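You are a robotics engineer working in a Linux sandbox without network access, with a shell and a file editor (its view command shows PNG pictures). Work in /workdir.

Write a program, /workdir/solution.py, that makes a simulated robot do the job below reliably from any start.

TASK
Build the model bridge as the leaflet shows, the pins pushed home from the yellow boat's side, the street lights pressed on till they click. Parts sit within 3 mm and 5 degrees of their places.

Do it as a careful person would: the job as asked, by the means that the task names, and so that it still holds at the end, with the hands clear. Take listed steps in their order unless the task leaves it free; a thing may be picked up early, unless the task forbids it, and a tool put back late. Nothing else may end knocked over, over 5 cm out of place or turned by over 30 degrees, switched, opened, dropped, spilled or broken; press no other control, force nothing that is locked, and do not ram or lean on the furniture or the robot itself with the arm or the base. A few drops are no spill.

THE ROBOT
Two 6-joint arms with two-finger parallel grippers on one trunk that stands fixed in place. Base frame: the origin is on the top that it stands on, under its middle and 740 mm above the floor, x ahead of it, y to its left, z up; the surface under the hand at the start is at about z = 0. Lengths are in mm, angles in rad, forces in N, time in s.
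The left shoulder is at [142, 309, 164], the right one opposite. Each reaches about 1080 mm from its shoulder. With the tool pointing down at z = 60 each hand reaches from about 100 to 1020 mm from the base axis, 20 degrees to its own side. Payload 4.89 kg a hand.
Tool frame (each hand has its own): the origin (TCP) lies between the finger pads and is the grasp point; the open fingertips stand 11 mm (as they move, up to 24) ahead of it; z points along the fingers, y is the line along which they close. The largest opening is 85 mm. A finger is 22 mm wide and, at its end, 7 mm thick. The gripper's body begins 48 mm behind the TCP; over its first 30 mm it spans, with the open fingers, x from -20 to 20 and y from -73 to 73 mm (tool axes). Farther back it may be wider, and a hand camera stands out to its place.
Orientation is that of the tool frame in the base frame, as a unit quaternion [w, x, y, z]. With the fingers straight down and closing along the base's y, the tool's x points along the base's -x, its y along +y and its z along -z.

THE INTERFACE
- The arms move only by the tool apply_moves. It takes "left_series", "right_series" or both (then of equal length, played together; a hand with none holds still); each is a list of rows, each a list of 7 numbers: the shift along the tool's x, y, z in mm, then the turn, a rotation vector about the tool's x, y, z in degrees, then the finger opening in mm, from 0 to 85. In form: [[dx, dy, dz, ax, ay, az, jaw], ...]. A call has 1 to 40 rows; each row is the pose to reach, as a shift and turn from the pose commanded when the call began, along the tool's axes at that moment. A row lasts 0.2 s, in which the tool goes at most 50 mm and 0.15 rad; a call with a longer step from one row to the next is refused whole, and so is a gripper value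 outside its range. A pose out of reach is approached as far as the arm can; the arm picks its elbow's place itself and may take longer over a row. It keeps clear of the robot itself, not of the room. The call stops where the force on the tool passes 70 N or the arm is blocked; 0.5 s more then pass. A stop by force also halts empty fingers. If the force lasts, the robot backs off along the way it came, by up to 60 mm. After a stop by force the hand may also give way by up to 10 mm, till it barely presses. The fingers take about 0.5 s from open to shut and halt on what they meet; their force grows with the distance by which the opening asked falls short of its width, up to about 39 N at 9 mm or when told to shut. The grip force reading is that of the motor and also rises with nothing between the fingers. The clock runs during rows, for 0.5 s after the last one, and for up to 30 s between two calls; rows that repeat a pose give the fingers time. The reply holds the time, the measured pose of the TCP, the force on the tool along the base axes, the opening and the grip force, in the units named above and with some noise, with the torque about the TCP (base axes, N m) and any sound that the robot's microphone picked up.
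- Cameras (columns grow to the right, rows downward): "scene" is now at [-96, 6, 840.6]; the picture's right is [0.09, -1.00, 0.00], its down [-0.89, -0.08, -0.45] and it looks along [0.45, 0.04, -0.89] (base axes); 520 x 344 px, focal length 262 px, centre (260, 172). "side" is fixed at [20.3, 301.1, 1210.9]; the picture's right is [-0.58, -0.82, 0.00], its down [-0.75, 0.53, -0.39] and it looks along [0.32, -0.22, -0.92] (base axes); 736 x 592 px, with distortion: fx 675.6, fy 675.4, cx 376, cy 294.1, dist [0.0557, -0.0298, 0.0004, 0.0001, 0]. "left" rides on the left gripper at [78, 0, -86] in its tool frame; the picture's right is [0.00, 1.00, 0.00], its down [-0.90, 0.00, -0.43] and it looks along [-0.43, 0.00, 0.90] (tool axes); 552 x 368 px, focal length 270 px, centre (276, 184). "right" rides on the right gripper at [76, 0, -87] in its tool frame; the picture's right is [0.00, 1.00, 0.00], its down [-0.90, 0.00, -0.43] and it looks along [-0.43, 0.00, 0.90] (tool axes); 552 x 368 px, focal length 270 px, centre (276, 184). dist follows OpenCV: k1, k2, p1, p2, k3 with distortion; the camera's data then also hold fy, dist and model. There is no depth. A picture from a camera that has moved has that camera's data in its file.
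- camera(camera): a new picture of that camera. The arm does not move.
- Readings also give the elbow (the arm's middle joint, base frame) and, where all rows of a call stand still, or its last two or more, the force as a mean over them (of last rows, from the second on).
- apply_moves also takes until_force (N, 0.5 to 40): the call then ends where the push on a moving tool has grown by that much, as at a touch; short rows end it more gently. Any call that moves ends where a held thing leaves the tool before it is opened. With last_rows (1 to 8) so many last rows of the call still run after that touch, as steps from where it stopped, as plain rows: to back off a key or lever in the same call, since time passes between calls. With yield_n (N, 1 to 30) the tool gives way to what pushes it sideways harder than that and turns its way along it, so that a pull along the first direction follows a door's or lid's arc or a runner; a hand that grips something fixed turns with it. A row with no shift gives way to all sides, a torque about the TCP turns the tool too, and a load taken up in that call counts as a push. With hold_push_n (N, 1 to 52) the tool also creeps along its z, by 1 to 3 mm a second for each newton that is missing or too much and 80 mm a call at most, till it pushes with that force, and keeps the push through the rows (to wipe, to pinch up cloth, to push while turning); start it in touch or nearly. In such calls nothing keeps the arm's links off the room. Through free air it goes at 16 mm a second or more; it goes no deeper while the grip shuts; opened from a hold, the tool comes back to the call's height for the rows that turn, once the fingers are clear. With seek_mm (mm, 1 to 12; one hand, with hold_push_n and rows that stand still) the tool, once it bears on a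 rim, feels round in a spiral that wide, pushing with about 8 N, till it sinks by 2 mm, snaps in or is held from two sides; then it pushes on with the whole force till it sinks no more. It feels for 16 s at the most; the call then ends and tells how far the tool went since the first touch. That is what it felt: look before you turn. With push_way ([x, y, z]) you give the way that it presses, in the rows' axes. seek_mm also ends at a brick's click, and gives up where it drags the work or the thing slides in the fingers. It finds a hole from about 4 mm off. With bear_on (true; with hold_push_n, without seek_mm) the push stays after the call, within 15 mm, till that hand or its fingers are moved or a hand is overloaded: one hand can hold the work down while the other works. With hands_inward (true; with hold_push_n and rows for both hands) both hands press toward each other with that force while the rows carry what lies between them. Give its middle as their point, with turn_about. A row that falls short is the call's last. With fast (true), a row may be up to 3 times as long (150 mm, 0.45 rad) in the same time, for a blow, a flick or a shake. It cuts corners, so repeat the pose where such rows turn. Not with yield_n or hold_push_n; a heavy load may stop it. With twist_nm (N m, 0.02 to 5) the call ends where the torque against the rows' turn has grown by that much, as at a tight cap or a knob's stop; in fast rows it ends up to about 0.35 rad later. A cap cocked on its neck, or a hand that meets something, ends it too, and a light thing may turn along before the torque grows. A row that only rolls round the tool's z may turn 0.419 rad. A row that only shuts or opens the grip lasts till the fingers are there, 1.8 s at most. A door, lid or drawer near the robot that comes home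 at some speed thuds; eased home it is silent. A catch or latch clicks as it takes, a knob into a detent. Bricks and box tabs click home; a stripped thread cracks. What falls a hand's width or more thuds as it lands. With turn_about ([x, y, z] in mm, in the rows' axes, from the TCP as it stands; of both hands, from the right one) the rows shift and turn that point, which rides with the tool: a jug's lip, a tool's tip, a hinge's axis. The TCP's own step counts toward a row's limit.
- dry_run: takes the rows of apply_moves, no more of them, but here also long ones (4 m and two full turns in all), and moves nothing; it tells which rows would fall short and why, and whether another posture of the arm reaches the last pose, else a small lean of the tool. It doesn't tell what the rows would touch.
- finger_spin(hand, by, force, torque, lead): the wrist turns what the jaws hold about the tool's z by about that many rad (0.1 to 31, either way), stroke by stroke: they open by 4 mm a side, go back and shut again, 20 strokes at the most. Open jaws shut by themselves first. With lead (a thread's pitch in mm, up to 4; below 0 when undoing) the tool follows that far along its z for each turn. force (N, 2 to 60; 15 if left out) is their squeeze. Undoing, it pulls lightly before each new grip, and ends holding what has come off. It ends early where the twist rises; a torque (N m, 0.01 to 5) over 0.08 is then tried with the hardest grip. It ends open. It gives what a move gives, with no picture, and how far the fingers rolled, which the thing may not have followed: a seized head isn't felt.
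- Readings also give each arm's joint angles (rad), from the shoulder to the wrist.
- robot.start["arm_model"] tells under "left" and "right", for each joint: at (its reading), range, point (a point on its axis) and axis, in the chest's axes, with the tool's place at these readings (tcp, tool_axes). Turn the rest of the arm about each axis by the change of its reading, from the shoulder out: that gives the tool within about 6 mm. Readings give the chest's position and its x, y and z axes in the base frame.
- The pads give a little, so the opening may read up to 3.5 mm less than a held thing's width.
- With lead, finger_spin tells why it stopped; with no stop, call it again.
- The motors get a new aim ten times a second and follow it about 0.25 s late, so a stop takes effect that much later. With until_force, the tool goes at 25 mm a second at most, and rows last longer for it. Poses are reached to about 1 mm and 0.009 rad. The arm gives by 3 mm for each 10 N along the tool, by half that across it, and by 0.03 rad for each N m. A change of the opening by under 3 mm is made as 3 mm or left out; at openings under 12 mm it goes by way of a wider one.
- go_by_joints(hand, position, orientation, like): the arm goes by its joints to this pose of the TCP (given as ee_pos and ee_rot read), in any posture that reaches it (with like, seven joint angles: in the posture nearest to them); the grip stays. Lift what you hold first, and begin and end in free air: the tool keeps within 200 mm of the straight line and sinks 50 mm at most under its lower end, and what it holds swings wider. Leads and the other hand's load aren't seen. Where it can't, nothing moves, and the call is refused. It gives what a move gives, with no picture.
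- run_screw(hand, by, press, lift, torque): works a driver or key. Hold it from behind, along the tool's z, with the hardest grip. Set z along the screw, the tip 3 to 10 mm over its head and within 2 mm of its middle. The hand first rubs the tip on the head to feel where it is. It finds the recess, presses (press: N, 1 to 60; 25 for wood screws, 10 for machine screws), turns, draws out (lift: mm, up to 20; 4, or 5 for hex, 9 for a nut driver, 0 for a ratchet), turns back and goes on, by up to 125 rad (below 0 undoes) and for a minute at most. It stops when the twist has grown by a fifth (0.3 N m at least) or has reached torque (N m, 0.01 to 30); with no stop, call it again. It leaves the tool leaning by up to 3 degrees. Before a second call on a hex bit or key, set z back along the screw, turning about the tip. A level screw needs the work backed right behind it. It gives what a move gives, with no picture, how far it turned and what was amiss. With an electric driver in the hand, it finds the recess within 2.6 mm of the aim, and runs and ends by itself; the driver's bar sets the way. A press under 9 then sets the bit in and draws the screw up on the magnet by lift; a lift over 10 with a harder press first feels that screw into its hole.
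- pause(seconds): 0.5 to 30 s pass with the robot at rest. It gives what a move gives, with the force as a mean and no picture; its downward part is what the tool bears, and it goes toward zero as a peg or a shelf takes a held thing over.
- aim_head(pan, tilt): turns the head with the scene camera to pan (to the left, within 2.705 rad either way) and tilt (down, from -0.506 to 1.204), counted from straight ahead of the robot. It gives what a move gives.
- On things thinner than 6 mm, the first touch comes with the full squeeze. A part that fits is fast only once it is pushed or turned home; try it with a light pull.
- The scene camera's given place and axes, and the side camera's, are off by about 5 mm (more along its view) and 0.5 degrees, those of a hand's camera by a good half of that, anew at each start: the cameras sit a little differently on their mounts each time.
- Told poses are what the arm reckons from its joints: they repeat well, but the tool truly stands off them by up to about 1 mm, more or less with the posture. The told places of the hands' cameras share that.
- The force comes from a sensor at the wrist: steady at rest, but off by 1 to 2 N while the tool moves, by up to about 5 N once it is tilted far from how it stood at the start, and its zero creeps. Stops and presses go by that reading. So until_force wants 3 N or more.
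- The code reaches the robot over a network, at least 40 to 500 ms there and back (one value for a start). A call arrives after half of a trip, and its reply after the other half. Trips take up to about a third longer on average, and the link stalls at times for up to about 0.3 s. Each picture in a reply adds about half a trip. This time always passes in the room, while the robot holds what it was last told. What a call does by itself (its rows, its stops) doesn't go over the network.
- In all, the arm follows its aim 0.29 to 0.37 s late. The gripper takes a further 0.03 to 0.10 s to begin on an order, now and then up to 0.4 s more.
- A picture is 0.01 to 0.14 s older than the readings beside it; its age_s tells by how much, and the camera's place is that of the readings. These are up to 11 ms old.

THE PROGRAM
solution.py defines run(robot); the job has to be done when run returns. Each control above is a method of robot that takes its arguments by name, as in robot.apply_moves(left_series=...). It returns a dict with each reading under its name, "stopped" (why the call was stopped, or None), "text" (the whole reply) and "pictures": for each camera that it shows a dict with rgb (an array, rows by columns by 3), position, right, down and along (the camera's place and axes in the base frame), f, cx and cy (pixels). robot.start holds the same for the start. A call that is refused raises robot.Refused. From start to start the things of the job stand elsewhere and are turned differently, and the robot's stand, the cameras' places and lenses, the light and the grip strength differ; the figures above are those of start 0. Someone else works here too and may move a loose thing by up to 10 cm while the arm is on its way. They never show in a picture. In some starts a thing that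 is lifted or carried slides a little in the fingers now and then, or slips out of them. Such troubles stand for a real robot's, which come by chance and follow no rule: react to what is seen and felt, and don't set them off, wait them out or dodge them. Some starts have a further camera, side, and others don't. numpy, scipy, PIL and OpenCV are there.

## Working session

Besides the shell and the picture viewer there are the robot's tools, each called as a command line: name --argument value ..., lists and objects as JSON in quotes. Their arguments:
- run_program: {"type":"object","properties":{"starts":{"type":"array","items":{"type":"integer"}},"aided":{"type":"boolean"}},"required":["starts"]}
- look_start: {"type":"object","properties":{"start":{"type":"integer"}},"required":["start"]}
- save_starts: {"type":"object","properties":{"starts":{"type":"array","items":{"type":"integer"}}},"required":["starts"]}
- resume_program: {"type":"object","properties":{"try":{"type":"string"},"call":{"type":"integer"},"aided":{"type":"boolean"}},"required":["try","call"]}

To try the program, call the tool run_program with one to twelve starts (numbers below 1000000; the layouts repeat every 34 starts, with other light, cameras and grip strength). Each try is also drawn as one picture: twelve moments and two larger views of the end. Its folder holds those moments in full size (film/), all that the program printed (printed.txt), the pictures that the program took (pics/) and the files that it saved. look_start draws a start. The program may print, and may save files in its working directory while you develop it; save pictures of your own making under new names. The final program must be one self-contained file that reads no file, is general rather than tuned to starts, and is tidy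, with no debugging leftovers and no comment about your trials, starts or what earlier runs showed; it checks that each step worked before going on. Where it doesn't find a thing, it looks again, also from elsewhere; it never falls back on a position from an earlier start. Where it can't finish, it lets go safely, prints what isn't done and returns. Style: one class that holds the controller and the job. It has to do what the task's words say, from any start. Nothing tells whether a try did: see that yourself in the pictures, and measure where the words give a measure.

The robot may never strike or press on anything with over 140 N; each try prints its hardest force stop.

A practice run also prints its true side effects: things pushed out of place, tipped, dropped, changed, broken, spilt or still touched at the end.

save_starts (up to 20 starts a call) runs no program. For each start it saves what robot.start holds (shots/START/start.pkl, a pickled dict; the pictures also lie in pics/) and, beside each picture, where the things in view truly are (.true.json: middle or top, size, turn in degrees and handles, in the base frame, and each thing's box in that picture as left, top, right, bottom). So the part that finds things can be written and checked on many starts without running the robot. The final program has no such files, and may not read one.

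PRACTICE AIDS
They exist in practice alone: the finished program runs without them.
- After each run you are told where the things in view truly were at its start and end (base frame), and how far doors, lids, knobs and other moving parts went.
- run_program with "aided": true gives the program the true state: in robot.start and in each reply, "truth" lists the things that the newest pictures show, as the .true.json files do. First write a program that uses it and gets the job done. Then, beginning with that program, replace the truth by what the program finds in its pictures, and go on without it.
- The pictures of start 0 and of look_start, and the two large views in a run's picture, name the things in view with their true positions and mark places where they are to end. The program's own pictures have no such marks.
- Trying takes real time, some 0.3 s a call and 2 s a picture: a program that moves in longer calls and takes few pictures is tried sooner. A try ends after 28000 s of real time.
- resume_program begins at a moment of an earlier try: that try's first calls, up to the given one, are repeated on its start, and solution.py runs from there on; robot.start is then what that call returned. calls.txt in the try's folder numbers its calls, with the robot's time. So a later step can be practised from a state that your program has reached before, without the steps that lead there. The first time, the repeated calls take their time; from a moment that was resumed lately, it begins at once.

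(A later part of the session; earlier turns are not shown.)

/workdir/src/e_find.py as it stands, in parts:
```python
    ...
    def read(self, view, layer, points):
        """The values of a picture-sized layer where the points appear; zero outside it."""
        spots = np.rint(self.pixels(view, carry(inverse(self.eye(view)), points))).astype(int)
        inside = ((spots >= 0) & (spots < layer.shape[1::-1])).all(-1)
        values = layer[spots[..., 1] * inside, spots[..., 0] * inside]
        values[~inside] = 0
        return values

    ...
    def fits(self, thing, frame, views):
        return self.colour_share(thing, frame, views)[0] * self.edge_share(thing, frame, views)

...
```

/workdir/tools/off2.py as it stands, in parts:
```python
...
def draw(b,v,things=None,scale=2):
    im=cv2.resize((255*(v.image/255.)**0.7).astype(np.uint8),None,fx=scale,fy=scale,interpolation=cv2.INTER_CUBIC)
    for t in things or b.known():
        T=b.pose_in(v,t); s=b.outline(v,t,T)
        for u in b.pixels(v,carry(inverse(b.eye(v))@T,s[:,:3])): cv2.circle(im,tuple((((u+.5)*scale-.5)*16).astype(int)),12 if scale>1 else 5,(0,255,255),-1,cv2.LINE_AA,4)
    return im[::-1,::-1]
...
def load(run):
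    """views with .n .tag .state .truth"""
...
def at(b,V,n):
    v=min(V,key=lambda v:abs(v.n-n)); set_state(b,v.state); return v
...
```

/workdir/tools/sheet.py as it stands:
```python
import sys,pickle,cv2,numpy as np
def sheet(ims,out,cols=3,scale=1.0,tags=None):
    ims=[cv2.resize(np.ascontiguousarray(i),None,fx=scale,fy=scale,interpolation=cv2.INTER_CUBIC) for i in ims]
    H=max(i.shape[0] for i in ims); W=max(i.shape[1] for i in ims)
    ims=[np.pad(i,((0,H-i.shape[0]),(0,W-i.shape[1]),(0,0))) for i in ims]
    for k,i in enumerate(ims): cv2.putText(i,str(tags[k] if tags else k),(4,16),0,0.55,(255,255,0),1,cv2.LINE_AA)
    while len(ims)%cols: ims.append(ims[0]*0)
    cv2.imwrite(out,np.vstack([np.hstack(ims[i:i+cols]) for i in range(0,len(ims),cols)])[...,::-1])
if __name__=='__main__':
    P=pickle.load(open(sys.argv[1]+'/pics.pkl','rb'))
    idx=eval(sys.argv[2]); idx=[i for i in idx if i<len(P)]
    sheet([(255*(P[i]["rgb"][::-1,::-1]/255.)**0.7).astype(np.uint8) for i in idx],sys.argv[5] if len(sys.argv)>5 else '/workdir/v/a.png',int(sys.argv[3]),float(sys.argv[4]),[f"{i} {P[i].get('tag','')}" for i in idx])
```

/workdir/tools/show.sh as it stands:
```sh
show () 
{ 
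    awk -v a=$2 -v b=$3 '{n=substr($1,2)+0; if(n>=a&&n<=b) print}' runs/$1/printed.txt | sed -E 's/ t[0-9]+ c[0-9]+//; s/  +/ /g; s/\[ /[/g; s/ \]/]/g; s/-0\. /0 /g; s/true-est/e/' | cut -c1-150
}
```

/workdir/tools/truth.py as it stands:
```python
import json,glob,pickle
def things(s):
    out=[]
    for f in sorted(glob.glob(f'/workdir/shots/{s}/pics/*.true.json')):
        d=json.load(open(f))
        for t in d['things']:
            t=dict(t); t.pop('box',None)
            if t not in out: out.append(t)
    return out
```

run_program --starts '[1,2,3,8,14,17,27,31,5,20]' --aided true

```text
start 1: the program ran to its end; ended at 932 s after 425 calls; force stops 0; side effects: br pin3 is still touched; picture: runs/013_start1/film.png
truly, at the start (base frame, mm): grey pier middle [234.0, 607.0, 24.0], turned -20.0 degrees; grey pier middle [202.0, 438.0, 24.0], turned 165.0 degrees; black road deck middle [478.0, 159.0, 9.0], turned -107.0 degrees; red truss middle [470.0, 426.0, 52.0], turned -90.0 degrees; red truss middle [422.0, 426.0, 52.0], turned -90.0 degrees; yellow-headed pin middle [572.0, -206.0, 7.0], turned -174.0 degrees; yellow-headed pin middle [339.0, -406.0, 7.0], turned 125.0 degrees; yellow-headed pin middle [502.0, -375.0, 7.0], turned 152.0 degrees; white cross brace middle [442.0, -157.0, 9.0], turned -93.0 degrees; white cross brace middle [191.0, -187.0, 9.0], turned 91.0 degrees; white cross brace middle [421.0, -209.0, 9.0], turned 99.0 degrees; black ramp middle [437.0, -80.0, 22.0], turned 92.0 degrees; black ramp middle [528.0, -76.0, 22.0], turned -101.0 degrees; green street light middle [344.0, 428.0, 44.0], turned 72.0 degrees; green street light middle [417.0, -319.0, 44.0], turned 114.0 degrees; green street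 light middle [357.0, -322.0, 44.0], turned 112.0 degrees
truly, at the end (base frame, mm): grey pier middle [425.0, 209.0, 53.0], turned -90.0 degrees; grey pier middle [423.0, 19.0, 54.0], turned 89.0 degrees; black road deck middle [436.0, 114.0, 50.0], turned 90.0 degrees; red truss middle [454.0, 114.0, 15.0], turned 90.0 degrees; red truss middle [475.0, 113.0, 66.0], turned 88.0 degrees; yellow-headed pin middle [438.0, 67.0, 56.0], turned -90.0 degrees; yellow-headed pin middle [339.0, -406.0, 7.0], turned 125.0 degrees; yellow-headed pin middle [317.0, 167.0, 172.0], turned -7.0 degrees; white cross brace middle [442.0, -157.0, 9.0], turned -93.0 degrees; white cross brace middle [191.0, -187.0, 9.0], turned 91.0 degrees; white cross brace middle [421.0, -209.0, 9.0], turned 99.0 degrees; black ramp middle [437.0, -80.0, 22.0], turned 92.0 degrees; black ramp middle [528.0, -76.0, 22.0], turned -101.0 degrees; green street light middle [344.0, 428.0, 44.0], turned 72.0 degrees; green street light middle [417.0, -319.0, 44.0], turned 114.0 degrees; green street light middle [357.0, -322.0, 44.0], turned 112.0 degrees

start 2: the program ran to its end; ended at 1317 s after 600 calls; force stops 0; side effects: none; picture: runs/013_start2/film.png
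truly, at the start (base frame, mm): grey pier middle [83.0, 114.0, 24.0], turned -94.0 degrees; grey pier middle [590.0, 284.0, 24.0], turned -7.0 degrees; black road deck middle [444.0, -13.0, 9.0], turned -95.0 degrees; red truss middle [479.0, 319.0, 52.0], turned -101.0 degrees; red truss middle [431.0, 328.0, 52.0], turned -101.0 degrees; yellow-headed pin middle [520.0, -479.0, 7.0], turned -134.0 degrees; yellow-headed pin middle [185.0, -448.0, 7.0], turned 47.0 degrees; yellow-headed pin middle [108.0, -215.0, 7.0], turned -46.0 degrees; white cross brace middle [597.0, -377.0, 9.0], turned 89.0 degrees; white cross brace middle [439.0, -349.0, 9.0], turned -127.0 degrees; white cross brace middle [251.0, -551.0, 9.0], turned -72.0 degrees; black ramp middle [461.0, -219.0, 22.0], turned 61.0 degrees; black ramp middle [581.0, -298.0, 22.0], turned 170.0 degrees; green street light middle [288.0, 245.0, 44.0], turned 89.0 degrees; green street light middle [240.0, 292.0, 44.0], turned 87.0 degrees; green street light middle [415.0, -430.0, 44.0], turned 96.0 degrees
truly, at the end (base frame, mm): grey pier middle [415.0, 58.0, 56.0], turned -90.0 degrees; grey pier middle [415.0, -132.0, 56.0], turned -90.0 degrees; black road deck middle [428.0, -37.0, 52.0], turned -90.0 degrees; red truss middle [467.0, -37.0, 67.0], turned 89.0 degrees; red truss middle [445.0, -37.0, 16.0], turned 90.0 degrees; yellow-headed pin middle [431.0, -82.0, 58.0], turned -91.0 degrees; yellow-headed pin middle [610.0, -482.0, 7.0], turned -1.0 degrees; yellow-headed pin middle [176.0, -132.0, 7.0], turned -44.0 degrees; white cross brace middle [597.0, -377.0, 9.0], turned 89.0 degrees; white cross brace middle [439.0, -349.0, 9.0], turned -127.0 degrees; white cross brace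 middle [251.0, -551.0, 9.0], turned -72.0 degrees; black ramp middle [461.0, -219.0, 22.0], turned 61.0 degrees; black ramp middle [581.0, -298.0, 22.0], turned 170.0 degrees; green street light middle [288.0, 245.0, 44.0], turned 89.0 degrees; green street light middle [240.0, 292.0, 44.0], turned 87.0 degrees; green street light middle [415.0, -430.0, 44.0], turned 96.0 degrees

start 3: the program ran to its end; ended at 1242 s after 615 calls; force stops 0; side effects: none; picture: runs/013_start3/film.png
truly, at the start (base frame, mm): grey pier middle [620.0, 444.0, 24.0], turned 174.0 degrees; grey pier middle [228.0, 459.0, 24.0], turned 51.0 degrees; black road deck middle [469.0, 167.0, 9.0], turned -89.0 degrees; red truss middle [475.0, 436.0, 52.0], turned -86.0 degrees; red truss middle [427.0, 432.0, 52.0], turned -86.0 degrees; yellow-headed pin middle [155.0, -190.0, 7.0], turned 118.0 degrees; yellow-headed pin middle [488.0, -401.0, 7.0], turned 152.0 degrees; yellow-headed pin middle [390.0, -393.0, 7.0], turned -173.0 degrees; white cross brace middle [130.0, -118.0, 9.0], turned 65.0 degrees; white cross brace middle [382.0, -229.0, 9.0], turned -14.0 degrees; white cross brace middle [608.0, -138.0, 9.0], turned -90.0 degrees; black ramp middle [475.0, -15.0, 22.0], turned -19.0 degrees; black ramp middle [536.0, -242.0, 22.0], turned 78.0 degrees; green street light middle [352.0, 472.0, 44.0], turned 115.0 degrees; green street light middle [298.0, 544.0, 44.0], turned 67.0 degrees; green street light middle [461.0, -244.0, 44.0], turned 85.0 degrees
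truly, at the end (base frame, mm): grey pier middle [316.0, 210.0, 40.0], turned 90.0 degrees; grey pier middle [316.0, 20.0, 40.0], turned -90.0 degrees; black road deck middle [316.0, 116.0, 51.0], turned -90.0 degrees; red truss middle [287.0, 115.0, 80.0], turned 90.0 degrees; red truss middle [346.0, 116.0, 80.0], turned 90.0 degrees; yellow-headed pin middle [309.0, 69.0, 51.0], turned -89.0 degrees; yellow-headed pin middle [309.0, 115.0, 51.0], turned -89.0 degrees; yellow-headed pin middle [308.0, 161.0, 51.0], turned -89.0 degrees; white cross brace middle [317.0, 48.0, 123.0], turned 90.0 degrees; white cross brace middle [317.0, 116.0, 123.0], turned 90.0 degrees; white cross brace middle [317.0, 184.0, 123.0], turned -90.0 degrees; black ramp middle [317.0, -47.0, 38.0], turned -90.0 degrees; black ramp middle [419.0, 4.0, 29.0], turned 90.0 degrees; green street light middle [352.0, 472.0, 44.0], turned 115.0 degrees; green street light middle [298.0, 544.0, 44.0], turned 67.0 degrees; green street light middle [461.0, -244.0, 44.0], turned 85.0 degrees

start 8: the program ran to its end; ended at 1788 s after 580 calls; force stops 0; side effects: none; picture: runs/013_start8/film.png
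truly, at the start (base frame, mm): grey pier middle [229.0, 447.0, 24.0], turned -174.0 degrees; grey pier middle [147.0, 67.0, 24.0], turned 141.0 degrees; black road deck middle [511.0, 224.0, 9.0], turned -74.0 degrees; red truss middle [490.0, 485.0, 52.0], turned -93.0 degrees; red truss middle [442.0, 488.0, 52.0], turned -93.0 degrees; yellow-headed pin middle [527.0, -158.0, 7.0], turned -48.0 degrees; yellow-headed pin middle [206.0, -326.0, 7.0], turned 84.0 degrees; yellow-headed pin middle [512.0, -408.0, 7.0], turned -66.0 degrees; white cross brace middle [549.0, -245.0, 9.0], turned 99.0 degrees; white cross brace middle [182.0, -235.0, 9.0], turned 131.0 degrees; white cross brace middle [143.0, -76.0, 9.0], turned 48.0 degrees; black ramp middle [493.0, 40.0, 22.0], turned 48.0 degrees; black ramp middle [649.0, -158.0, 22.0], turned 173.0 degrees; green street light middle [177.0, 540.0, 44.0], turned 110.0 degrees; green street light middle [371.0, 487.0, 44.0], turned 119.0 degrees; green street light middle [372.0, -343.0, 44.0], turned 96.0 degrees
truly, at the end (base frame, mm): grey pier middle [357.0, 234.0, 69.0], turned 93.0 degrees; grey pier middle [368.0, 44.0, 69.0], turned 93.0 degrees; black road deck middle [380.0, 140.0, 60.0], turned -87.0 degrees; red truss middle [421.0, 141.0, 69.0], turned 91.0 degrees; red truss middle [391.0, 140.0, 22.0], turned 93.0 degrees; yellow-headed pin middle [386.0, 94.0, 66.0], turned -88.0 degrees; yellow-headed pin middle [472.0, 131.0, 7.0], turned 26.0 degrees; yellow-headed pin middle [310.0, 116.0, 23.0], turned -91.0 degrees; white cross brace middle [549.0, -245.0, 9.0], turned 99.0 degrees; white cross brace middle [182.0, -235.0, 9.0], turned 131.0 degrees; white cross brace middle [143.0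, -76.0, 9.0], turned 48.0 degrees; black ramp middle [439.0, 12.0, 22.0], turned 56.0 degrees; black ramp middle [649.0, -158.0, 22.0], turned 173.0 degrees; green street light middle [177.0, 540.0, 44.0], turned 110.0 degrees; green street light middle [371.0, 487.0, 44.0], turned 119.0 degrees; green street light middle [372.0, -343.0, 44.0], turned 96.0 degrees

start 14: the program ran to its end; ended at 1326 s after 548 calls; force stops 0; side effects: none; picture: runs/013_start14/film.png
truly, at the start (base frame, mm): grey pier middle [488.0, 141.0, 24.0], turned -2.0 degrees; grey pier middle [183.0, 536.0, 24.0], turned -91.0 degrees; black road deck middle [167.0, -54.0, 9.0], turned 104.0 degrees; red truss middle [478.0, 402.0, 52.0], turned -78.0 degrees; red truss middle [431.0, 392.0, 52.0], turned -78.0 degrees; yellow-headed pin middle [129.0, -237.0, 7.0], turned 99.0 degrees; yellow-headed pin middle [314.0, -343.0, 13.0], turned -84.0 degrees; yellow-headed pin middle [390.0, -537.0, 7.0], turned 75.0 degrees; white cross brace middle [467.0, -227.0, 9.0], turned -48.0 degrees; white cross brace middle [229.0, -375.0, 9.0], turned 20.0 degrees; white cross brace middle [589.0, -296.0, 9.0], turned -75.0 degrees; black ramp middle [467.0, -102.0, 22.0], turned -72.0 degrees; black ramp middle [564.0, -390.0, 22.0], turned 47.0 degrees; green street light middle [208.0, 460.0, 44.0], turned 78.0 degrees; green street light middle [266.0, 381.0, 44.0], turned 67.0 degrees; green street light middle [394.0, -367.0, 44.0], turned 93.0 degrees
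truly, at the end (base frame, mm): grey pier middle [417.0, 53.0, 34.0], turned 82.0 degrees; grey pier middle [393.0, -135.0, 40.0], turned -97.0 degrees; black road deck middle [408.0, -41.0, 48.0], turned 83.0 degrees; red truss middle [388.0, -37.0, 82.0], turned 83.0 degrees; red truss middle [443.0, -45.0, 70.0], turned 83.0 degrees; yellow-headed pin middle [314.0, -343.0, 13.0], turned -84.0 degrees; yellow-headed pin middle [445.0, -444.0, 7.0], turned 43.0 degrees; white cross brace middle [469.0, -238.0, 9.0], turned -65.0 degrees; white cross brace middle [229.0, -375.0, 9.0], turned 20.0 degrees; white cross brace middle [589.0, -296.0, 9.0], turned -75.0 degrees; black ramp middle [502.0, -163.0, 22.0], turned -79.0 degrees; black ramp middle [564.0, -390.0, 22.0], turned 47.0 degrees; green street light middle [208.0, 460.0, 44.0], turned 78.0 degrees; green street light middle [266.0, 381.0, 44.0], turned 67.0 degrees; green street light middle [394.0, -367.0, 44.0], turned 93.0 degrees; green street light middle [386.0, -445.0, 44.0], turned 65.0 degrees

start 17: the program ran to its end; ended at 1323 s after 680 calls; force stops 0; side effects: none; picture: runs/013_start17/film.png
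truly, at the start (base frame, mm): grey pier middle [286.0, 275.0, 24.0], turned -157.0 degrees; grey pier middle [355.0, 392.0, 24.0], turned 4.0 degrees; black road deck middle [438.0, 47.0, 9.0], turned 86.0 degrees; red truss middle [471.0, 302.0, 52.0], turned -101.0 degrees; red truss middle [424.0, 311.0, 52.0], turned -101.0 degrees; yellow-headed pin middle [154.0, -317.0, 7.0], turned 172.0 degrees; yellow-headed pin middle [273.0, -360.0, 13.0], turned -87.0 degrees; yellow-headed pin middle [219.0, -523.0, 7.0], turned 4.0 degrees; white cross brace middle [384.0, -348.0, 9.0], turned -92.0 degrees; white cross brace middle [511.0, -334.0, 9.0], turned -91.0 degrees; white cross brace middle [468.0, -546.0, 9.0], turned -154.0 degrees; black ramp middle [408.0, -155.0, 22.0], turned 78.0 degrees; black ramp middle [489.0, -186.0, 22.0], turned -90.0 degrees; green street light middle [160.0, 336.0, 44.0], turned 87.0 degrees; green street light middle [215.0, 408.0, 44.0], turned 114.0 degrees; green street light middle [372.0, -439.0, 44.0], turned 78.0 degrees
truly, at the end (base frame, mm): grey pier middle [265.0, 60.0, 40.0], turned -90.0 degrees; grey pier middle [265.0, -130.0, 40.0], turned -90.0 degrees; black road deck middle [266.0, -35.0, 51.0], turned 90.0 degrees; red truss middle [235.0, -35.0, 80.0], turned 90.0 degrees; red truss middle [295.0, -34.0, 80.0], turned 90.0 degrees; yellow-headed pin middle [258.0, -81.0, 51.0], turned -90.0 degrees; yellow-headed pin middle [258.0, -35.0, 51.0], turned -90.0 degrees; yellow-headed pin middle [258.0, 11.0, 51.0], turned -90.0 degrees; white cross brace middle [266.0, -102.0, 123.0], turned -90.0 degrees; white cross brace middle [265.0, -35.0, 123.0], turned -90.0 degrees; white cross brace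 middle [265.0, 33.0, 123.0], turned -90.0 degrees; black ramp middle [265.0, -196.0, 38.0], turned -90.0 degrees; black ramp middle [264.0, 127.0, 38.0], turned 90.0 degrees; green street light middle [207.0, 137.0, 60.0], turned 21.0 degrees; green street light middle [215.0, 408.0, 44.0], turned 114.0 degrees; green street light middle [372.0, -439.0, 44.0], turned 78.0 degrees

start 27: the program ran to its end; ended at 1785 s after 824 calls; force stops 0; side effects: none; picture: runs/013_start27/film.png
truly, at the start (base frame, mm): grey pier middle [314.0, 321.0, 24.0], turned -69.0 degrees; grey pier middle [272.0, 518.0, 24.0], turned 161.0 degrees; black road deck middle [406.0, 72.0, 9.0], turned -88.0 degrees; red truss middle [487.0, 347.0, 52.0], turned -98.0 degrees; red truss middle [440.0, 354.0, 52.0], turned -98.0 degrees; yellow-headed pin middle [389.0, -226.0, 7.0], turned 160.0 degrees; yellow-headed pin middle [180.0, -316.0, 7.0], turned 169.0 degrees; yellow-headed pin middle [504.0, -504.0, 7.0], turned -80.0 degrees; white cross brace middle [267.0, -499.0, 9.0], turned -128.0 degrees; white cross brace middle [355.0, -349.0, 9.0], turned -29.0 degrees; white cross brace middle [494.0, -349.0, 9.0], turned 149.0 degrees; black ramp middle [479.0, -98.0, 22.0], turned -90.0 degrees; black ramp middle [487.0, -237.0, 22.0], turned 180.0 degrees; green street light middle [360.0, 442.0, 44.0], turned 84.0 degrees; green street light middle [196.0, 392.0, 44.0], turned 116.0 degrees; green street light middle [346.0, -449.0, 44.0], turned 80.0 degrees
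truly, at the end (base frame, mm): grey pier middle [270.0, 110.0, 40.0], turned -90.0 degrees; grey pier middle [270.0, -80.0, 40.0], turned 90.0 degrees; black road deck middle [270.0, 15.0, 51.0], turned -90.0 degrees; red truss middle [240.0, 14.0, 80.0], turned 90.0 degrees; red truss middle [300.0, 15.0, 80.0], turned 90.0 degrees; yellow-headed pin middle [262.0, 61.0, 51.0], turned -89.0 degrees; yellow-headed pin middle [263.0, 14.0, 51.0], turned -89.0 degrees; yellow-headed pin middle [263.0, -32.0, 51.0], turned -89.0 degrees; white cross brace middle [269.0, 82.0, 123.0], turned -89.0 degrees; white cross brace middle [270.0, -53.0, 123.0], turned -90.0 degrees; white cross brace middle [270.0, 15.0, 123.0], turned 90.0 degrees; black ramp middle [270.0, -147.0, 38.0], turned -90.0 degrees; black ramp middle [269.0, 176.0, 38.0], turned 90.0 degrees; green street light middle [360.0, 442.0, 44.0], turned 84.0 degrees; green street light middle [212.0, 187.0, 60.0], turned 38.0 degrees; green street light middle [346.0, -449.0, 44.0], turned 80.0 degrees

start 31: the program ran to its end; ended at 1092 s after 595 calls; force stops 0; side effects: none; picture: runs/013_start31/film.png
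truly, at the start (base frame, mm): grey pier middle [235.0, 310.0, 24.0], turned -4.0 degrees; grey pier middle [677.0, 205.0, 24.0], turned -66.0 degrees; black road deck middle [529.0, -16.0, 9.0], turned 86.0 degrees; red truss middle [477.0, 243.0, 52.0], turned -93.0 degrees; red truss middle [429.0, 246.0, 52.0], turned -93.0 degrees; yellow-headed pin middle [180.0, -175.0, 7.0], turned -157.0 degrees; yellow-headed pin middle [500.0, -488.0, 7.0], turned -102.0 degrees; yellow-headed pin middle [193.0, -503.0, 7.0], turned 119.0 degrees; white cross brace middle [633.0, -354.0, 9.0], turned -93.0 degrees; white cross brace middle [425.0, -401.0, 9.0], turned -125.0 degrees; white cross brace middle [440.0, -614.0, 9.0], turned -163.0 degrees; black ramp middle [458.0, -214.0, 22.0], turned -82.0 degrees; black ramp middle [537.0, -240.0, 22.0], turned -92.0 degrees; green street light middle [287.0, 363.0, 44.0], turned 78.0 degrees; green street light middle [301.0, 267.0, 44.0], turned 122.0 degrees; green street light middle [346.0, -555.0, 44.0], turned 109.0 degrees
truly, at the end (base frame, mm): grey pier middle [321.0, -180.0, 40.0], turned -90.0 degrees; grey pier middle [323.0, 10.0, 40.0], turned -90.0 degrees; black road deck middle [323.0, -86.0, 51.0], turned 89.0 degrees; red truss middle [352.0, -86.0, 80.0], turned -90.0 degrees; red truss middle [293.0, -85.0, 80.0], turned -91.0 degrees; yellow-headed pin middle [314.0, -131.0, 51.0], turned -91.0 degrees; yellow-headed pin middle [316.0, -85.0, 51.0], turned -91.0 degrees; yellow-headed pin middle [316.0, -39.0, 51.0], turned -91.0 degrees; white cross brace middle [633.0, -353.0, 9.0], turned -92.0 degrees; white cross brace middle [322.0, -154.0, 123.0], turned -91.0 degrees; white cross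 brace middle [323.0, -85.0, 123.0], turned -91.0 degrees; black ramp middle [458.0, -214.0, 22.0], turned -82.0 degrees; black ramp middle [537.0, -240.0, 22.0], turned -92.0 degrees; green street light middle [287.0, 363.0, 44.0], turned 78.0 degrees; green street light middle [301.0, 267.0, 44.0], turned 122.0 degrees; green street light middle [346.0, -555.0, 44.0], turned 109.0 degrees

start 5: the program ran to its end; ended at 234 s after 68 calls; force stops 0; side effects: none; picture: runs/013_start5/film.png
truly, at the start (base frame, mm): grey pier middle [271.0, 235.0, 24.0], turned 67.0 degrees; grey pier middle [407.0, 323.0, 24.0], turned 177.0 degrees; black road deck middle [493.0, 24.0, 9.0], turned -94.0 degrees; red truss middle [513.0, 287.0, 52.0], turned -88.0 degrees; red truss middle [465.0, 285.0, 52.0], turned -88.0 degrees; yellow-headed pin middle [463.0, -338.0, 7.0], turned -37.0 degrees; yellow-headed pin middle [290.0, -533.0, 7.0], turned -97.0 degrees; yellow-headed pin middle [180.0, -326.0, 7.0], turned 129.0 degrees; white cross brace middle [583.0, -304.0, 9.0], turned 35.0 degrees; white cross brace middle [557.0, -562.0, 9.0], turned 166.0 degrees; white cross brace middle [664.0, -321.0, 9.0], turned -13.0 degrees; black ramp middle [449.0, -219.0, 22.0], turned -90.0 degrees; black ramp middle [533.0, -156.0, 22.0], turned -92.0 degrees; green street light middle [227.0, 364.0, 44.0], turned 97.0 degrees; green street light middle [311.0, 367.0, 44.0], turned 67.0 degrees; green street light middle [416.0, -493.0, 44.0], turned 92.0 degrees
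truly, at the end (base frame, mm): grey pier middle [271.0, 235.0, 24.0], turned 67.0 degrees; grey pier middle [407.0, 323.0, 24.0], turned 177.0 degrees; black road deck middle [493.0, 24.0, 9.0], turned -94.0 degrees; red truss middle [513.0, 287.0, 52.0], turned -88.0 degrees; red truss middle [465.0, 285.0, 52.0], turned -88.0 degrees; yellow-headed pin middle [463.0, -338.0, 7.0], turned -37.0 degrees; yellow-headed pin middle [290.0, -533.0, 7.0], turned -97.0 degrees; yellow-headed pin middle [180.0, -326.0, 7.0], turned 129.0 degrees; white cross brace middle [583.0, -304.0, 9.0], turned 35.0 degrees; white cross brace middle [557.0, -562.0, 9.0], turned 166.0 degrees; white cross brace middle [664.0, -321.0, 9.0], turned -13.0 degrees; black ramp middle [449.0, -219.0, 22.0], turned -90.0 degrees; black ramp middle [533.0, -156.0, 22.0], turned -92.0 degrees; green street light middle [227.0, 364.0, 44.0], turned 97.0 degrees; green street light middle [311.0, 367.0, 44.0], turned 67.0 degrees; green street light middle [416.0, -493.0, 44.0], turned 92.0 degrees

start 20: the program ran to its end; ended at 1377 s after 812 calls; force stops 0; side effects: none; picture: runs/013_start20/film.png
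truly, at the start (base frame, mm): grey pier middle [320.0, 416.0, 24.0], turned -105.0 degrees; grey pier middle [178.0, 267.0, 24.0], turned -110.0 degrees; black road deck middle [484.0, -19.0, 9.0], turned -86.0 degrees; red truss middle [524.0, 260.0, 52.0], turned -77.0 degrees; red truss middle [477.0, 249.0, 52.0], turned -77.0 degrees; yellow-headed pin middle [249.0, -395.0, 7.0], turned 12.0 degrees; yellow-headed pin middle [465.0, -612.0, 7.0], turned 137.0 degrees; yellow-headed pin middle [538.0, -501.0, 7.0], turned -116.0 degrees; white cross brace middle [418.0, -404.0, 9.0], turned -105.0 degrees; white cross brace middle [360.0, -588.0, 9.0], turned -124.0 degrees; white cross brace middle [645.0, -513.0, 9.0], turned -28.0 degrees; black ramp middle [441.0, -236.0, 22.0], turned -96.0 degrees; black ramp middle [523.0, -241.0, 22.0], turned -86.0 degrees; green street light middle [304.0, 232.0, 44.0], turned 73.0 degrees; green street light middle [403.0, 269.0, 44.0], turned 112.0 degrees; green street light middle [290.0, -576.0, 44.0], turned 109.0 degrees
truly, at the end (base frame, mm): grey pier middle [320.0, 11.0, 40.0], turned -90.0 degrees; grey pier middle [318.0, -179.0, 40.0], turned -90.0 degrees; black road deck middle [319.0, -84.0, 51.0], turned -90.0 degrees; red truss middle [349.0, -84.0, 80.0], turned -90.0 degrees; red truss middle [289.0, -84.0, 80.0], turned -90.0 degrees; yellow-headed pin middle [312.0, -38.0, 51.0], turned -91.0 degrees; yellow-headed pin middle [312.0, -84.0, 51.0], turned -91.0 degrees; yellow-headed pin middle [311.0, -130.0, 51.0], turned -91.0 degrees; white cross brace middle [319.0, -152.0, 123.0], turned -90.0 degrees; white cross brace middle [319.0, -84.0, 123.0], turned -90.0 degrees; white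 cross brace middle [319.0, -16.0, 123.0], turned -91.0 degrees; black ramp middle [320.0, 78.0, 40.0], turned 90.0 degrees; black ramp middle [318.0, -246.0, 38.0], turned -90.0 degrees; green street light middle [377.0, 87.0, 60.0], turned 173.0 degrees; green street light middle [403.0, 269.0, 44.0], turned 112.0 degrees; green street light middle [290.0, -576.0, 44.0], turned 109.0 degrees
```

```bash
cd /workdir; for s in 1 2 3 8 14 17 27 31 5 20; do echo "== $s"; grep -B1 -E "^Setback|Error" runs/013_start$s/printed.txt | grep -v '^--' | cut -c1-110 | sed -E 's/ t[0-9]+ c[0-9]+//; s/  +/ /g' | awk '/^\[/{n=$1; next} /^ !/{n=$0; next} {print n, $0}' | cut -c1-170; done
```

```text
== 1
 ! 71 ['heard: thud', 'stopped in row 9 (left hand): the held thing left the tool; the commanded pose is now Setback: the pier slipped out of the fingers.
 ! 138 ["right hand out of reach, approached as far as the arm can: row 6 (row 6: the arm would meet the rob Setback: the right arm did not get where it was sent.
 ! 190 ['stopped in row 4 (left hand): the held thing left the tool; the commanded pose is now the measured  Setback: the deck slipped out of the fingers.
 ! 190 ['stopped in row 4 (left hand): the held thing left the tool; the commanded pose is now the measured   for short in range(0, kind.lead, 4)), key=lambda frame: self
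 ! 190 ['stopped in row 4 (left hand): the held thing left the tool; the commanded pose is now the measured  ValueError: max() iterable argument is empty
== 2
[286] Setback: the base plate was not where it had been.
[338] Setback: the base plate was not where it had been.
[390] Setback: the base plate was not where it had been.
[468] Setback: the base plate was not where it had been.
[531] Setback: the base plate was not where it had been.
[583] Setback: the base plate was not where it had been.
== 3
[289] Setback: the pin did not go in.
[597] Setback: the base plate was not where it had been.
[597]  File "solution.py", line 1197, in measure_bridge
[597]  raise RuntimeError("the base plate was not where it had been")
[597] RuntimeError: the base plate was not where it had been
[597]  ~~~~~^^^^^^^^
[597] TypeError: 'NoneType' object is not subscriptable
== 8
[264] Setback: the base plate was not where it had been.
[474] Setback: no pin was found that can be fitted.
[580] Setback: no pin was found that can be fitted.
== 14
[282] Setback: the base plate was not where it had been.
[330] Setback: the base plate was not where it had been.
[381] Setback: the base plate was not where it had been.
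[433] Setback: the base plate was not where it had been.
[479] Setback: the base plate was not where it had been.
[531] Setback: the base plate was not where it had been.
== 17
[519] Setback: the street light did not click.
[549] Setback: the street light did not click.
[579] Setback: the street light did not click.
[609] Setback: the street light did not click.
[639] Setback: the street light did not click.
[667] Setback: the street light did not click.
== 27
 ! 99 ['stopped in row 7 (right hand): the held thing left the tool; the commanded pose is now the measured  Setback: the pier slipped out of the fingers.
[341] Setback: the pin did not go in.
[439] Setback: the pin did not go in.
[751] Setback: the street light did not click.
[781] Setback: the street light did not click.
[811] Setback: the street light did not click.
== 31
[301] Setback: the pin did not go in.
 ! 536 ['stopped in row 9 (right hand): the held thing left the tool; the commanded pose is now the measured Setback: the brace slipped out of the fingers.
[595] Setback: no brace was found that can be fitted.
== 5
[51] Setback: there is no clear way for the right arm.
[65] Setback: there is no clear way for the right arm.
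 ! 68 ['left hand out of reach, approached as far as the arm can: row 19 (row 19: the arm would meet the oth Setback: the left arm did not get where it was sent.
== 20
[273] Setback: the pin did not go in.
[465] Setback: the pin did not go in.
[709] Setback: the street light did not click.
[739] Setback: the street light did not click.
[769] Setback: the street light did not click.
[799] Setback: the street light did not click.
```

```bash
cd /workdir && source tools/show.sh; show 013_start2 165 290
```

```text
[166] feel short 6.2 F [-1. 1.2 5.9]
[167] grip [0 -0.7 0.][0.1 0 0.] e [-0.2 -0.5 -0.4] yaw 0.0 tilt 0 fits 0.63
[167] offset [0.7 -1.5 6.5]
[174] feel short 0.3 F [-1.3 0.2 1.2]
[175] grip [0.1 0.1 0.][0.1 0 -0.1] e [-0.5 -0.1 -0.2] yaw 0.1 tilt 1 fits 0.65
[175] offset [1.6 0. 0.4]
[178] sits True truss [0.4 0.2 0.][0 0. -0.1] 0.81 e [0.3 0.2 0.] yaw -0.0 tilt 0
[179] JOB truss left from [478.6 317.5 8.][0. 0. 169.1] to place[-29.6 0. 36.][0. 0. 0.] grasp [0 0 90.4][180. 0. 90.] room 21.0
[192] picked True moved [0.6 0.4 0.][0. 0. -0.] e [0.1 1.7 0.] yaw -0.1 tilt 0 gap 8.1
[196] grip [0 -0.2 0.][0.1 0 0.] e [-0.7 0.1 -0.3] yaw -0.4 tilt 0 fits 0.64
[196] offset [1.9 -1.9 34.3]
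[201] feel short 5.4 F [0.4 5.2 6.6]
[202] grip [0 -0.1 0.][0.1 0 -0.1] e [0.1 -0.1 0.3] yaw 0.2 tilt 1 fits 0.66
[202] offset [0.4 -0.8 5.7]
[208] feel short -0.1 F [0.8 0.9 0.7]
[209] grip [0. 0.2 0.][0 0 -0.1] e [-0.7 -0.5 -0.2] yaw -0.1 tilt 0 fits 0.66
[209] offset [0.1 0.2 0.2]
[212] sits True truss [-0.5 0.3 0.][0 0 0.2] 0.83 e [-0.6 0.2 0.] yaw -0.0 tilt 0
[213] JOB pin right from [501.3 -462. 8.9][0 4.1 -43.5] to place[-33.6 -46. 51.][0. 0. 0.] grasp [-22.1 0. 19.4][180. 20. 180.] room 3.0
[230] picked True moved [-0.4 0.5 -0.][0. 0. -0.7] e [-0.3 0.9 -0.] yaw 0.2 tilt 4 gap 18.0
[234] grip [-0.7 0.1 0.1][0 -0.5 0.2] e [-0.3 1.2 -0.4] yaw 0.9 tilt 3 fits 0.73
[234] offset [-84.8 -0.2 2.4]
[237] feel short -1.1 F [0. 0.9 1.1]
[238] grip [-0.1 0 0.][0 -0.1 0.1] e [-0.7 1. -0.2] yaw 0.7 tilt 3 fits 0.71
[238] offset [-56.7 -1.2 0.1]
[242] feel short -0.9 F [-0.8 0.6 1.5]
[243] grip [0 -0.1 0.1][0 -0.1 -0.] e [-0.6 0.3 0.6] yaw -0.1 tilt 3 fits 0.68
[243] offset [1.3 -0.4 -0.6]
[246] sits True pin [0.8 -0.6 0.][0. 0. 0.] 0.86 e [1.1 0.2 0.] yaw -0.0 tilt 2
[247] JOB pin left from [89.5 -234. 8.9][0. 4.1 44.1] to place[-33.6 0. 51.][0. 0. 0.] grasp [-22.1 0. 19.4][180. -20. 0.] room 3.0
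[264] picked True moved [-0.3 0.4 -0.][0. 0 -0.2] e [0. 0.5 -0.] yaw 0.0 tilt 4 gap 18.0
[267] grip [1. 0.4 -0.1][0. 0.1 0.4] e [-0.5 0.4 -0.] yaw 0.5 tilt 2 fits 0.58
[267] offset [-83.6 -0.5 1.]
[271] feel short -1.1 F [-0.3 -0.2 1.4]
[272] grip [0. -0.1 -0.][0 0. -0.1] e [-0.5 1.2 0.] yaw 0.6 tilt 2 fits 0.53
[272] offset [-56.6 -1.1 0.]
[276] feel short -1.2 F [-1.1 -0.2 1.8]
[277] grip [0 0 0.][0 0. -0.] e [-0.9 1.1 -0.4] yaw 0.1 tilt 2 fits 0.0
[277] bridge False
[277] FIND AGAIN [('plate', array([315.3, -36.1, 0.]))]
[286] bridge [-3. 0. -0.1][0. 0. -0.2]
[286] search plate 0.71 [313.1 -36.1 -0.][0. 0. -0.3]
[286] search truss 0.22 [443.4 -34.6 8.][0. 0. -0.7]
[286] search truss 0.22 [443.5 -34.6 8.][0. 0. -0.8]
[286] search deck 0.29 [-15.6 433.1 0.][0. 0. 39.3]
[286] search pier 0.18 [405.9 38.3 0.][0. 0. 87.5]
[286] search pier 0.18 [406. 38.2 0.][0. 0. 87.5]
[286] search pin 0.38 [473.9 -151.9 8.9][0. 4.1 -82.4]
[288] grip [-0.3 -0.5 -3.8][-0.1 12.5 -0.6] e [-1.3 -0.1 -1.6] yaw 2.5 tilt 23 fits 0.58
```

```bash
cd /workdir && source tools/show.sh; show 013_start17 485 535; grep -n "^   !" runs/013_start17/printed.txt | tail -22 | head -8| cut -c1-220; grep -il click runs/013*/printed.txt; grep -h "heard" runs/013*/printed.txt | cut -c1-60 | sed -E 's/[0-9]+//' | sort | uniq -c
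```

```text
[485] sits True ramp [0.1 0.6 -0.][0.1 0. -0.1] 0.88 e [0.1 -0.1 0.] yaw -0.1 tilt 0
[486] JOB street light left from [159.7 335.9 0.][0. 0. -115.6] to place[-57. 172. 16.][0. 0. 180.] grasp [8.2 4.7 28.8][-180. -35. -150.] room 3.0
[504] picked True moved [-0.9 -0.1 0.][0. 0. 0.] e [0. -0.7 0.] yaw 22.6 tilt 0 gap 20.9
[507] grip [0.3 0.3 0.1][-0.3 -0.1 -0.] e [-1. -0.3 -0.] yaw 22.8 tilt 0 fits 0.57
[507] offset [0.2 -0.6 22.]
[516] feel short 0.8 F [0.7 0.3 4.6]
[517] grip [0.7 0.4 0.4][0.9 -2.5 -0.] e [-0.9 -0.1 -0.4] yaw 22.1 tilt 2 fits 0.57
[517] offset [1. -0.1 1.3]
[519] press went [-0.5 0.1 -3.8] F [-4.9 9.8 42.2] None
[524] FIND AGAIN [('street light', array([207.4, 136.6, 13.6]))]
[532] search street light 0.8 [208.2 136.9 16.][0 0.1 174.]
[533] JOB street light left from [208.2 136.9 16.][0 0.1 174.] to place[-57. 172. 16.][0. 0. 180.] grasp [-8.2 -4.7 28.8][180. -35. 30.] room 3.0
145:   ! 518 ['heard: snap']
163:   ! 578 ["left hand out of reach, approached as far as the arm can: row 1 (row 1: the arm would meet the robot's body; short by 0.0 mm and 0.0 rad)"]
164:   ! 579 ["left hand out of reach, approached as far as the arm can: row 1 (row 1: the arm would meet the robot's body; short by 0.0 mm and 0.0 rad)"]
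runs/013_start17/printed.txt
runs/013_start20/printed.txt
runs/013_start27/printed.txt
      3    !  ['heard: snap']
      1    !  ['heard: thud', 'stopped in row 9 (left hand): the h
```

```bash
cd /workdir && export OMP_NUM_THREADS=1 && cat > tools/pics.py <<'E'
# pics.py run:n ... (add + for overlay)
exec(open('/workdir/tools/off2.py').read())
ims=[];C={}
for a in sys.argv[1:]:
    r,n=a.rstrip('+').split(':')
    if r not in C: C={r:load('runs/'+r)}
    b,V=C[r]; v=at(b,V,int(n))
    im=draw(b,v,None,1) if a.endswith('+') else (255*(v.image/255.)**0.7).astype(np.uint8)[::-1,::-1]
    im=np.ascontiguousarray(im); cv2.putText(im,f'{r}:{v.n}',(4,16),0,.5,(255,255,0),1); ims.append(cv2.resize(im,(480,320),interpolation=cv2.INTER_AREA))
c=2 if len(ims) in(2,4) else min(3,len(ims))
while len(ims)%c: ims.append(0*ims[0])
cv2.imwrite('/tmp/o.png',np.vstack([np.hstack(ims[i:i+c]) for i in range(0,len(ims),c)])[...,::-1])
E
python tools/pics.py 013_start2:272 013_start2:277 013_start2:280 013_start2:283; source tools/show.sh; grep -n "JOB pin" runs/013*/printed.txt | sed -E 's/.*start([0-9]+).*JOB pin ([a-z]+).*(place|table)\[([^]]*)\].*grasp/\1 \2 \3 \4/; s/  +/ /g' | head -50
```

```text
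1 right place -33.6 -46. 51. [-22.1 0. 19.4][180. 20. 180.] room 3.0
1 right place -33.6 0. 51. [-22.1 0. 19.4][180. -20. 0.] room 3.0
14 right place -33.6 -46. 51. [-26.2 0. 19.3][180. -30. 0.] room 4.0
14 right place -33.6 0. 51. [-22.1 0. 19.4][180. -20. 0.] room 3.0
14 right place -33.6 0. 51. [-22.1 0. 19.4][180. -20. 0.] room 3.0
14 right place -33.6 0. 51. [-22.1 0. 19.4][180. -20. 0.] room 3.0
14 right place -33.6 0. 51. [-22.1 0. 19.4][180. -20. 0.] room 3.0
14 right place -33.6 0. 51. [-22.1 0. 19.4][180. -20. 0.] room 3.0
14 right place -33.6 0. 51. [-22.1 0. 19.4][180. -20. 0.] room 3.0
17 right place -33.6 -46. 51. [-22.1 0. 19.4][180. -20. 0.] room 3.0
17 left place -33.6 0. 51. [-18.6 0. 18.8][180. -11. 0.] room 3.0
17 right table 337.1 -510.9 8.9 [-22.1 0. 19.4][180. -20. 0.] room 10.0
17 right place -33.6 46. 51. [-18.6 0. 18.8][180. -11. 0.] room 3.0
2 right place -33.6 -46. 51. [-22.1 0. 19.4][180. 20. 180.] room 3.0
2 left place -33.6 0. 51. [-22.1 0. 19.4][180. -20. 0.] room 3.0
2 left place -33.6 0. 51. [-22.1 0. 19.4][180. -20. 0.] room 3.0
2 left place -33.6 0. 51. [-22.1 0. 19.4][180. -20. 0.] room 3.0
2 right table 620. -518. 8.9 [-22.1 0. 19.4][180. 20. 180.] room 9.0
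2 right place -33.6 -0. 51. [-22.1 0. 19.4][180. -20. 0.] room 3.0
2 right place -33.6 0. 51. [-22.1 0. 19.4][180. -20. 0.] room 3.0
2 right place -33.6 0. 51. [-22.1 0. 19.4][180. -20. 0.] room 3.0
2 right place -33.6 -0. 51. [-22.1 0. 19.4][180. -20. 0.] room 3.0
20 right place -33.6 -46. 51. [-22.1 0. 19.4][180. 20. 180.] room 3.0
20 right place -33.6 -46. 51. [-22.1 0. 19.4][180. 20. 180.] room 3.0
20 right place -33.6 0. 51. [-22.1 0. 19.4][180. 20. 180.] room 3.0
20 right table 600. -386. 8.9 [-22.1 0. 19.4][180. 20. 180.] room 4.0
20 right place -33.6 46. 51. [-18.6 0. 18.8][180. 11. 180.] room 3.0
20 right place -33.6 46. 51. [-18.6 0. 18.8][180. 11. 180.] room 3.0
27 right place -33.6 46. 51. [-22.1 0. 19.4][180. -20. 0.] room 3.0
27 left place -33.6 -46. 51. [-18.6 0. 18.8][180. -11. 0.] room 3.0
27 left place -33.6 0. 51. [-18.6 0. 18.8][180. -11. 0.] room 3.0
27 left place -33.6 0. 51. [-18.6 0. 18.8][180. -11. 0.] room 3.0
27 right place -33.6 -46. 51. [-18.6 0. 18.8][180. -11. 0.] room 3.0
3 right place -33.6 -46. 51. [-22.1 0. 19.4][180. -20. 0.] room 3.0
3 left place -33.6 -46. 51. [-22.1 0. 19.4][180. -20. 0.] room 3.0
3 right place -33.6 0. 51. [-22.1 0. 19.4][180. 20. 180.] room 3.0
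3 right place -33.6 46. 51. [-18.6 0. 18.8][180. 11. 180.] room 3.0
31 right place -33.6 -46. 51. [-22.1 0. 19.4][180. 20. 180.] room 3.0
31 right place -33.6 0. 51. [-22.1 0. 19.4][180. 20. 180.] room 3.0
31 right place -33.6 0. 51. [-22.1 0. 19.4][180. 20. 180.] room 3.0
31 right place -33.6 46. 51. [-22.1 0. 19.4][180. -20. 0.] room 3.0
8 right place -33.6 -46. 51. [-22.1 0. 19.4][180. 20. 180.] room 3.0
8 right place -33.6 0. 51. [-22.1 0. 19.4][180. -20. 0.] room 3.0
8 right place -33.6 -0. 51. [-22.1 0. 19.4][180. 20. 180.] room 3.0
8 left place -33.6 0. 51. [-22.1 0. 19.4][180. 20. 180.] room 1.0
```

View /tmp/o.png

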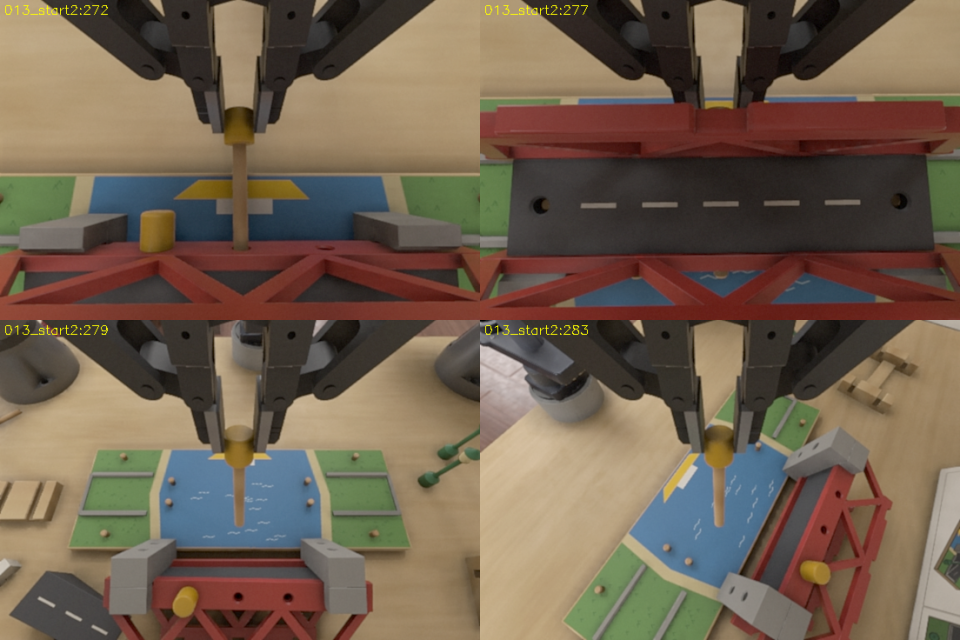

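```bash
cd /workdir && cat >> tools/show.sh <<'E'
brief () { show $1 $2 $3 | awk '/grip/{sub(/.*\] e /,""); sub(/ fits.*/,""); g=$0; next} /feel short/{sub(/feel short/,"s"); f=$0; next} /offset/{sub(/.*offset/,""); print f, "o"$0, "e"g; f=""; next} {print}' | sed 's/ yaw / y/; s/ tilt / t/'; }
E
source tools/show.sh; brief 013_start3 190 325; echo; brief 013_start31 235 335 | (head -9; echo ...; tail -12)
```

```text
[199] picked True moved [-0.5 -0.8 0.][0. 0. -0.2] e [0.2 0.5 0.] y0.0 t0 gap 7.9
 o [1.3 -0.4 39.6] e[0.2 -0.2 0.3] y-0.1 t1
[207] s 0.2 F [0.5 0.8 -0.4] o [-0.6 -0.1 0.1] e[-0.1 -0.5 -0.1] y-0.1 t0
[211] sits True truss [0.5 0 -0.][0. 0. 0.3] 0.81 e [-0.8 -0.8 0.] y0.0 t0
[212] JOB pin right from [177. -177.8 8.9][0. 4.1 -152.4] to place[-33.6 -46. 51.][0. 0. 0.] grasp [-22.1 0. 19.4][180. -20. 0.] room 3.0
[225] picked True moved [0. -0.1 0.][0 0. 0.6] e [1.4 0.3 -0.] y-0.2 t4 gap 18.2
[229] bridge [-0.8 -1.2 -0.][0. 0. -0.2]
 o [-85.3 0.3 -1.8] e[0 0.9 0.9] y1.0 t2
[231] s 9.4 F [0.6 -1.4 -0.1] o [-68.1 -0.3 -0.] e[-0.2 1.1 0.1] y0.0 t2
[237] s 10.5 F [0.5 -1.2 -0.1] o [-69.3 -0.4 0.6] e[0 1. 0.4] y0.0 t2
[241] s 10.3 F [0.2 -0.8 0.3] o [-69.4 -0.4 -1.4] e[0.1 1.1 0.4] y0.0 t2
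[247] s 10.4 F [0.7 -1.7 0.3] o [-69.2 1.3 -0.7] e[-0.1 1.1 0.7] y0.3 t2
[253] s 10.2 F [0.1 -1.4 -0.2] o [-69. -1. -0.6] e[-0.4 1.1 0.6] y0.2 t2
[258] s 10.9 F [0. -1.3 -0.4] o [-69.4 1.1 0.6] e[-0.1 1. 0.4] y0.2 t2
[264] s 10.9 F [0.8 -1.3 -0.5] o [-69.5 -2.3 -1.2] e[0.2 0.7 1.2] y0.9 t2
[270] s 9.3 F [0.4 -1.1 -0.7] o [-68.2 -0.9 0.7] e[0 0.9 0.4] y0.5 t2
[276] s 9.9 F [-0.1 -1. -0.6] o [-68.9 0.6 -1.] e[0.4 0.4 0.] y0.1 t2
[282] s 11.0 F [0.6 -1.3 -0.5] o [-69.4 0. 1.7] e[-0.3 0.9 0.4] y0.1 t2
[289] bridge [1.1 -0.3 -0.][0. 0. 0.3]
[288] s 12.0 F [0. -1.5 -0.2] o [-72.4 0.2 -3.3] e[0.4 0.5 0.3] y0.1 t2
[300] FIND AGAIN [('pin', array([163.1, 132.7, 8.9]))]
[308] search pin 0.54 [160.5 130.8 8.9][0. 4.1 135.8]
[309] JOB pin left from [160.5 130.8 8.9][0. 4.1 135.8] to place[-33.6 -46. 51.][0. 0. 0.] grasp [-22.1 0. 19.4][180. -20. 0.] room 3.0

[235] picked True moved [-0.1 0.7 -0.][0. 0 -0.3] e [-0.3 0.4 -0.] y0.4 t4 gap 17.9
 o [-78.3 1.5 -3.7] e[-3.3 0.4 0.7] y0.6 t4
[243] s 9.9 F [-0.7 0.1 0.9] o [-66.9 0. 0.2] e[-3.4 0.8 0.8] y0.5 t4
[248] s 7.8 F [-0.5 0. 0.6] o [-65.3 0. 0.8] e[-4.2 0.9 1.1] y-0.0 t4
[254] s 9.5 F [-0.4 -0.1 0.9] o [-67.8 -0.4 -1.5] e[-3.8 0. 1.5] y0.1 t3
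[258] s 8.8 F [-1.2 0.2 0.5] o [-67. 0.9 -0.1] e[-3.9 0.8 1.] y0.6 t4
[264] s 8.9 F [-0.3 0.2 0.5] o [-66.9 -1.2 -0.4] e[-3.4 0.2 1.4] y0.6 t4
[270] s 8.0 F [-0.3 0.4 0.3] o [-66. 1. 0.5] e[-3.5 0.9 1.5] y-0.3 t3
[276] s 8.5 F [-0.7 -0.1 0.8] o [-67.4 -1. -1.4] e[-4.1 0.9 1.3] y0.6 t3
...
```

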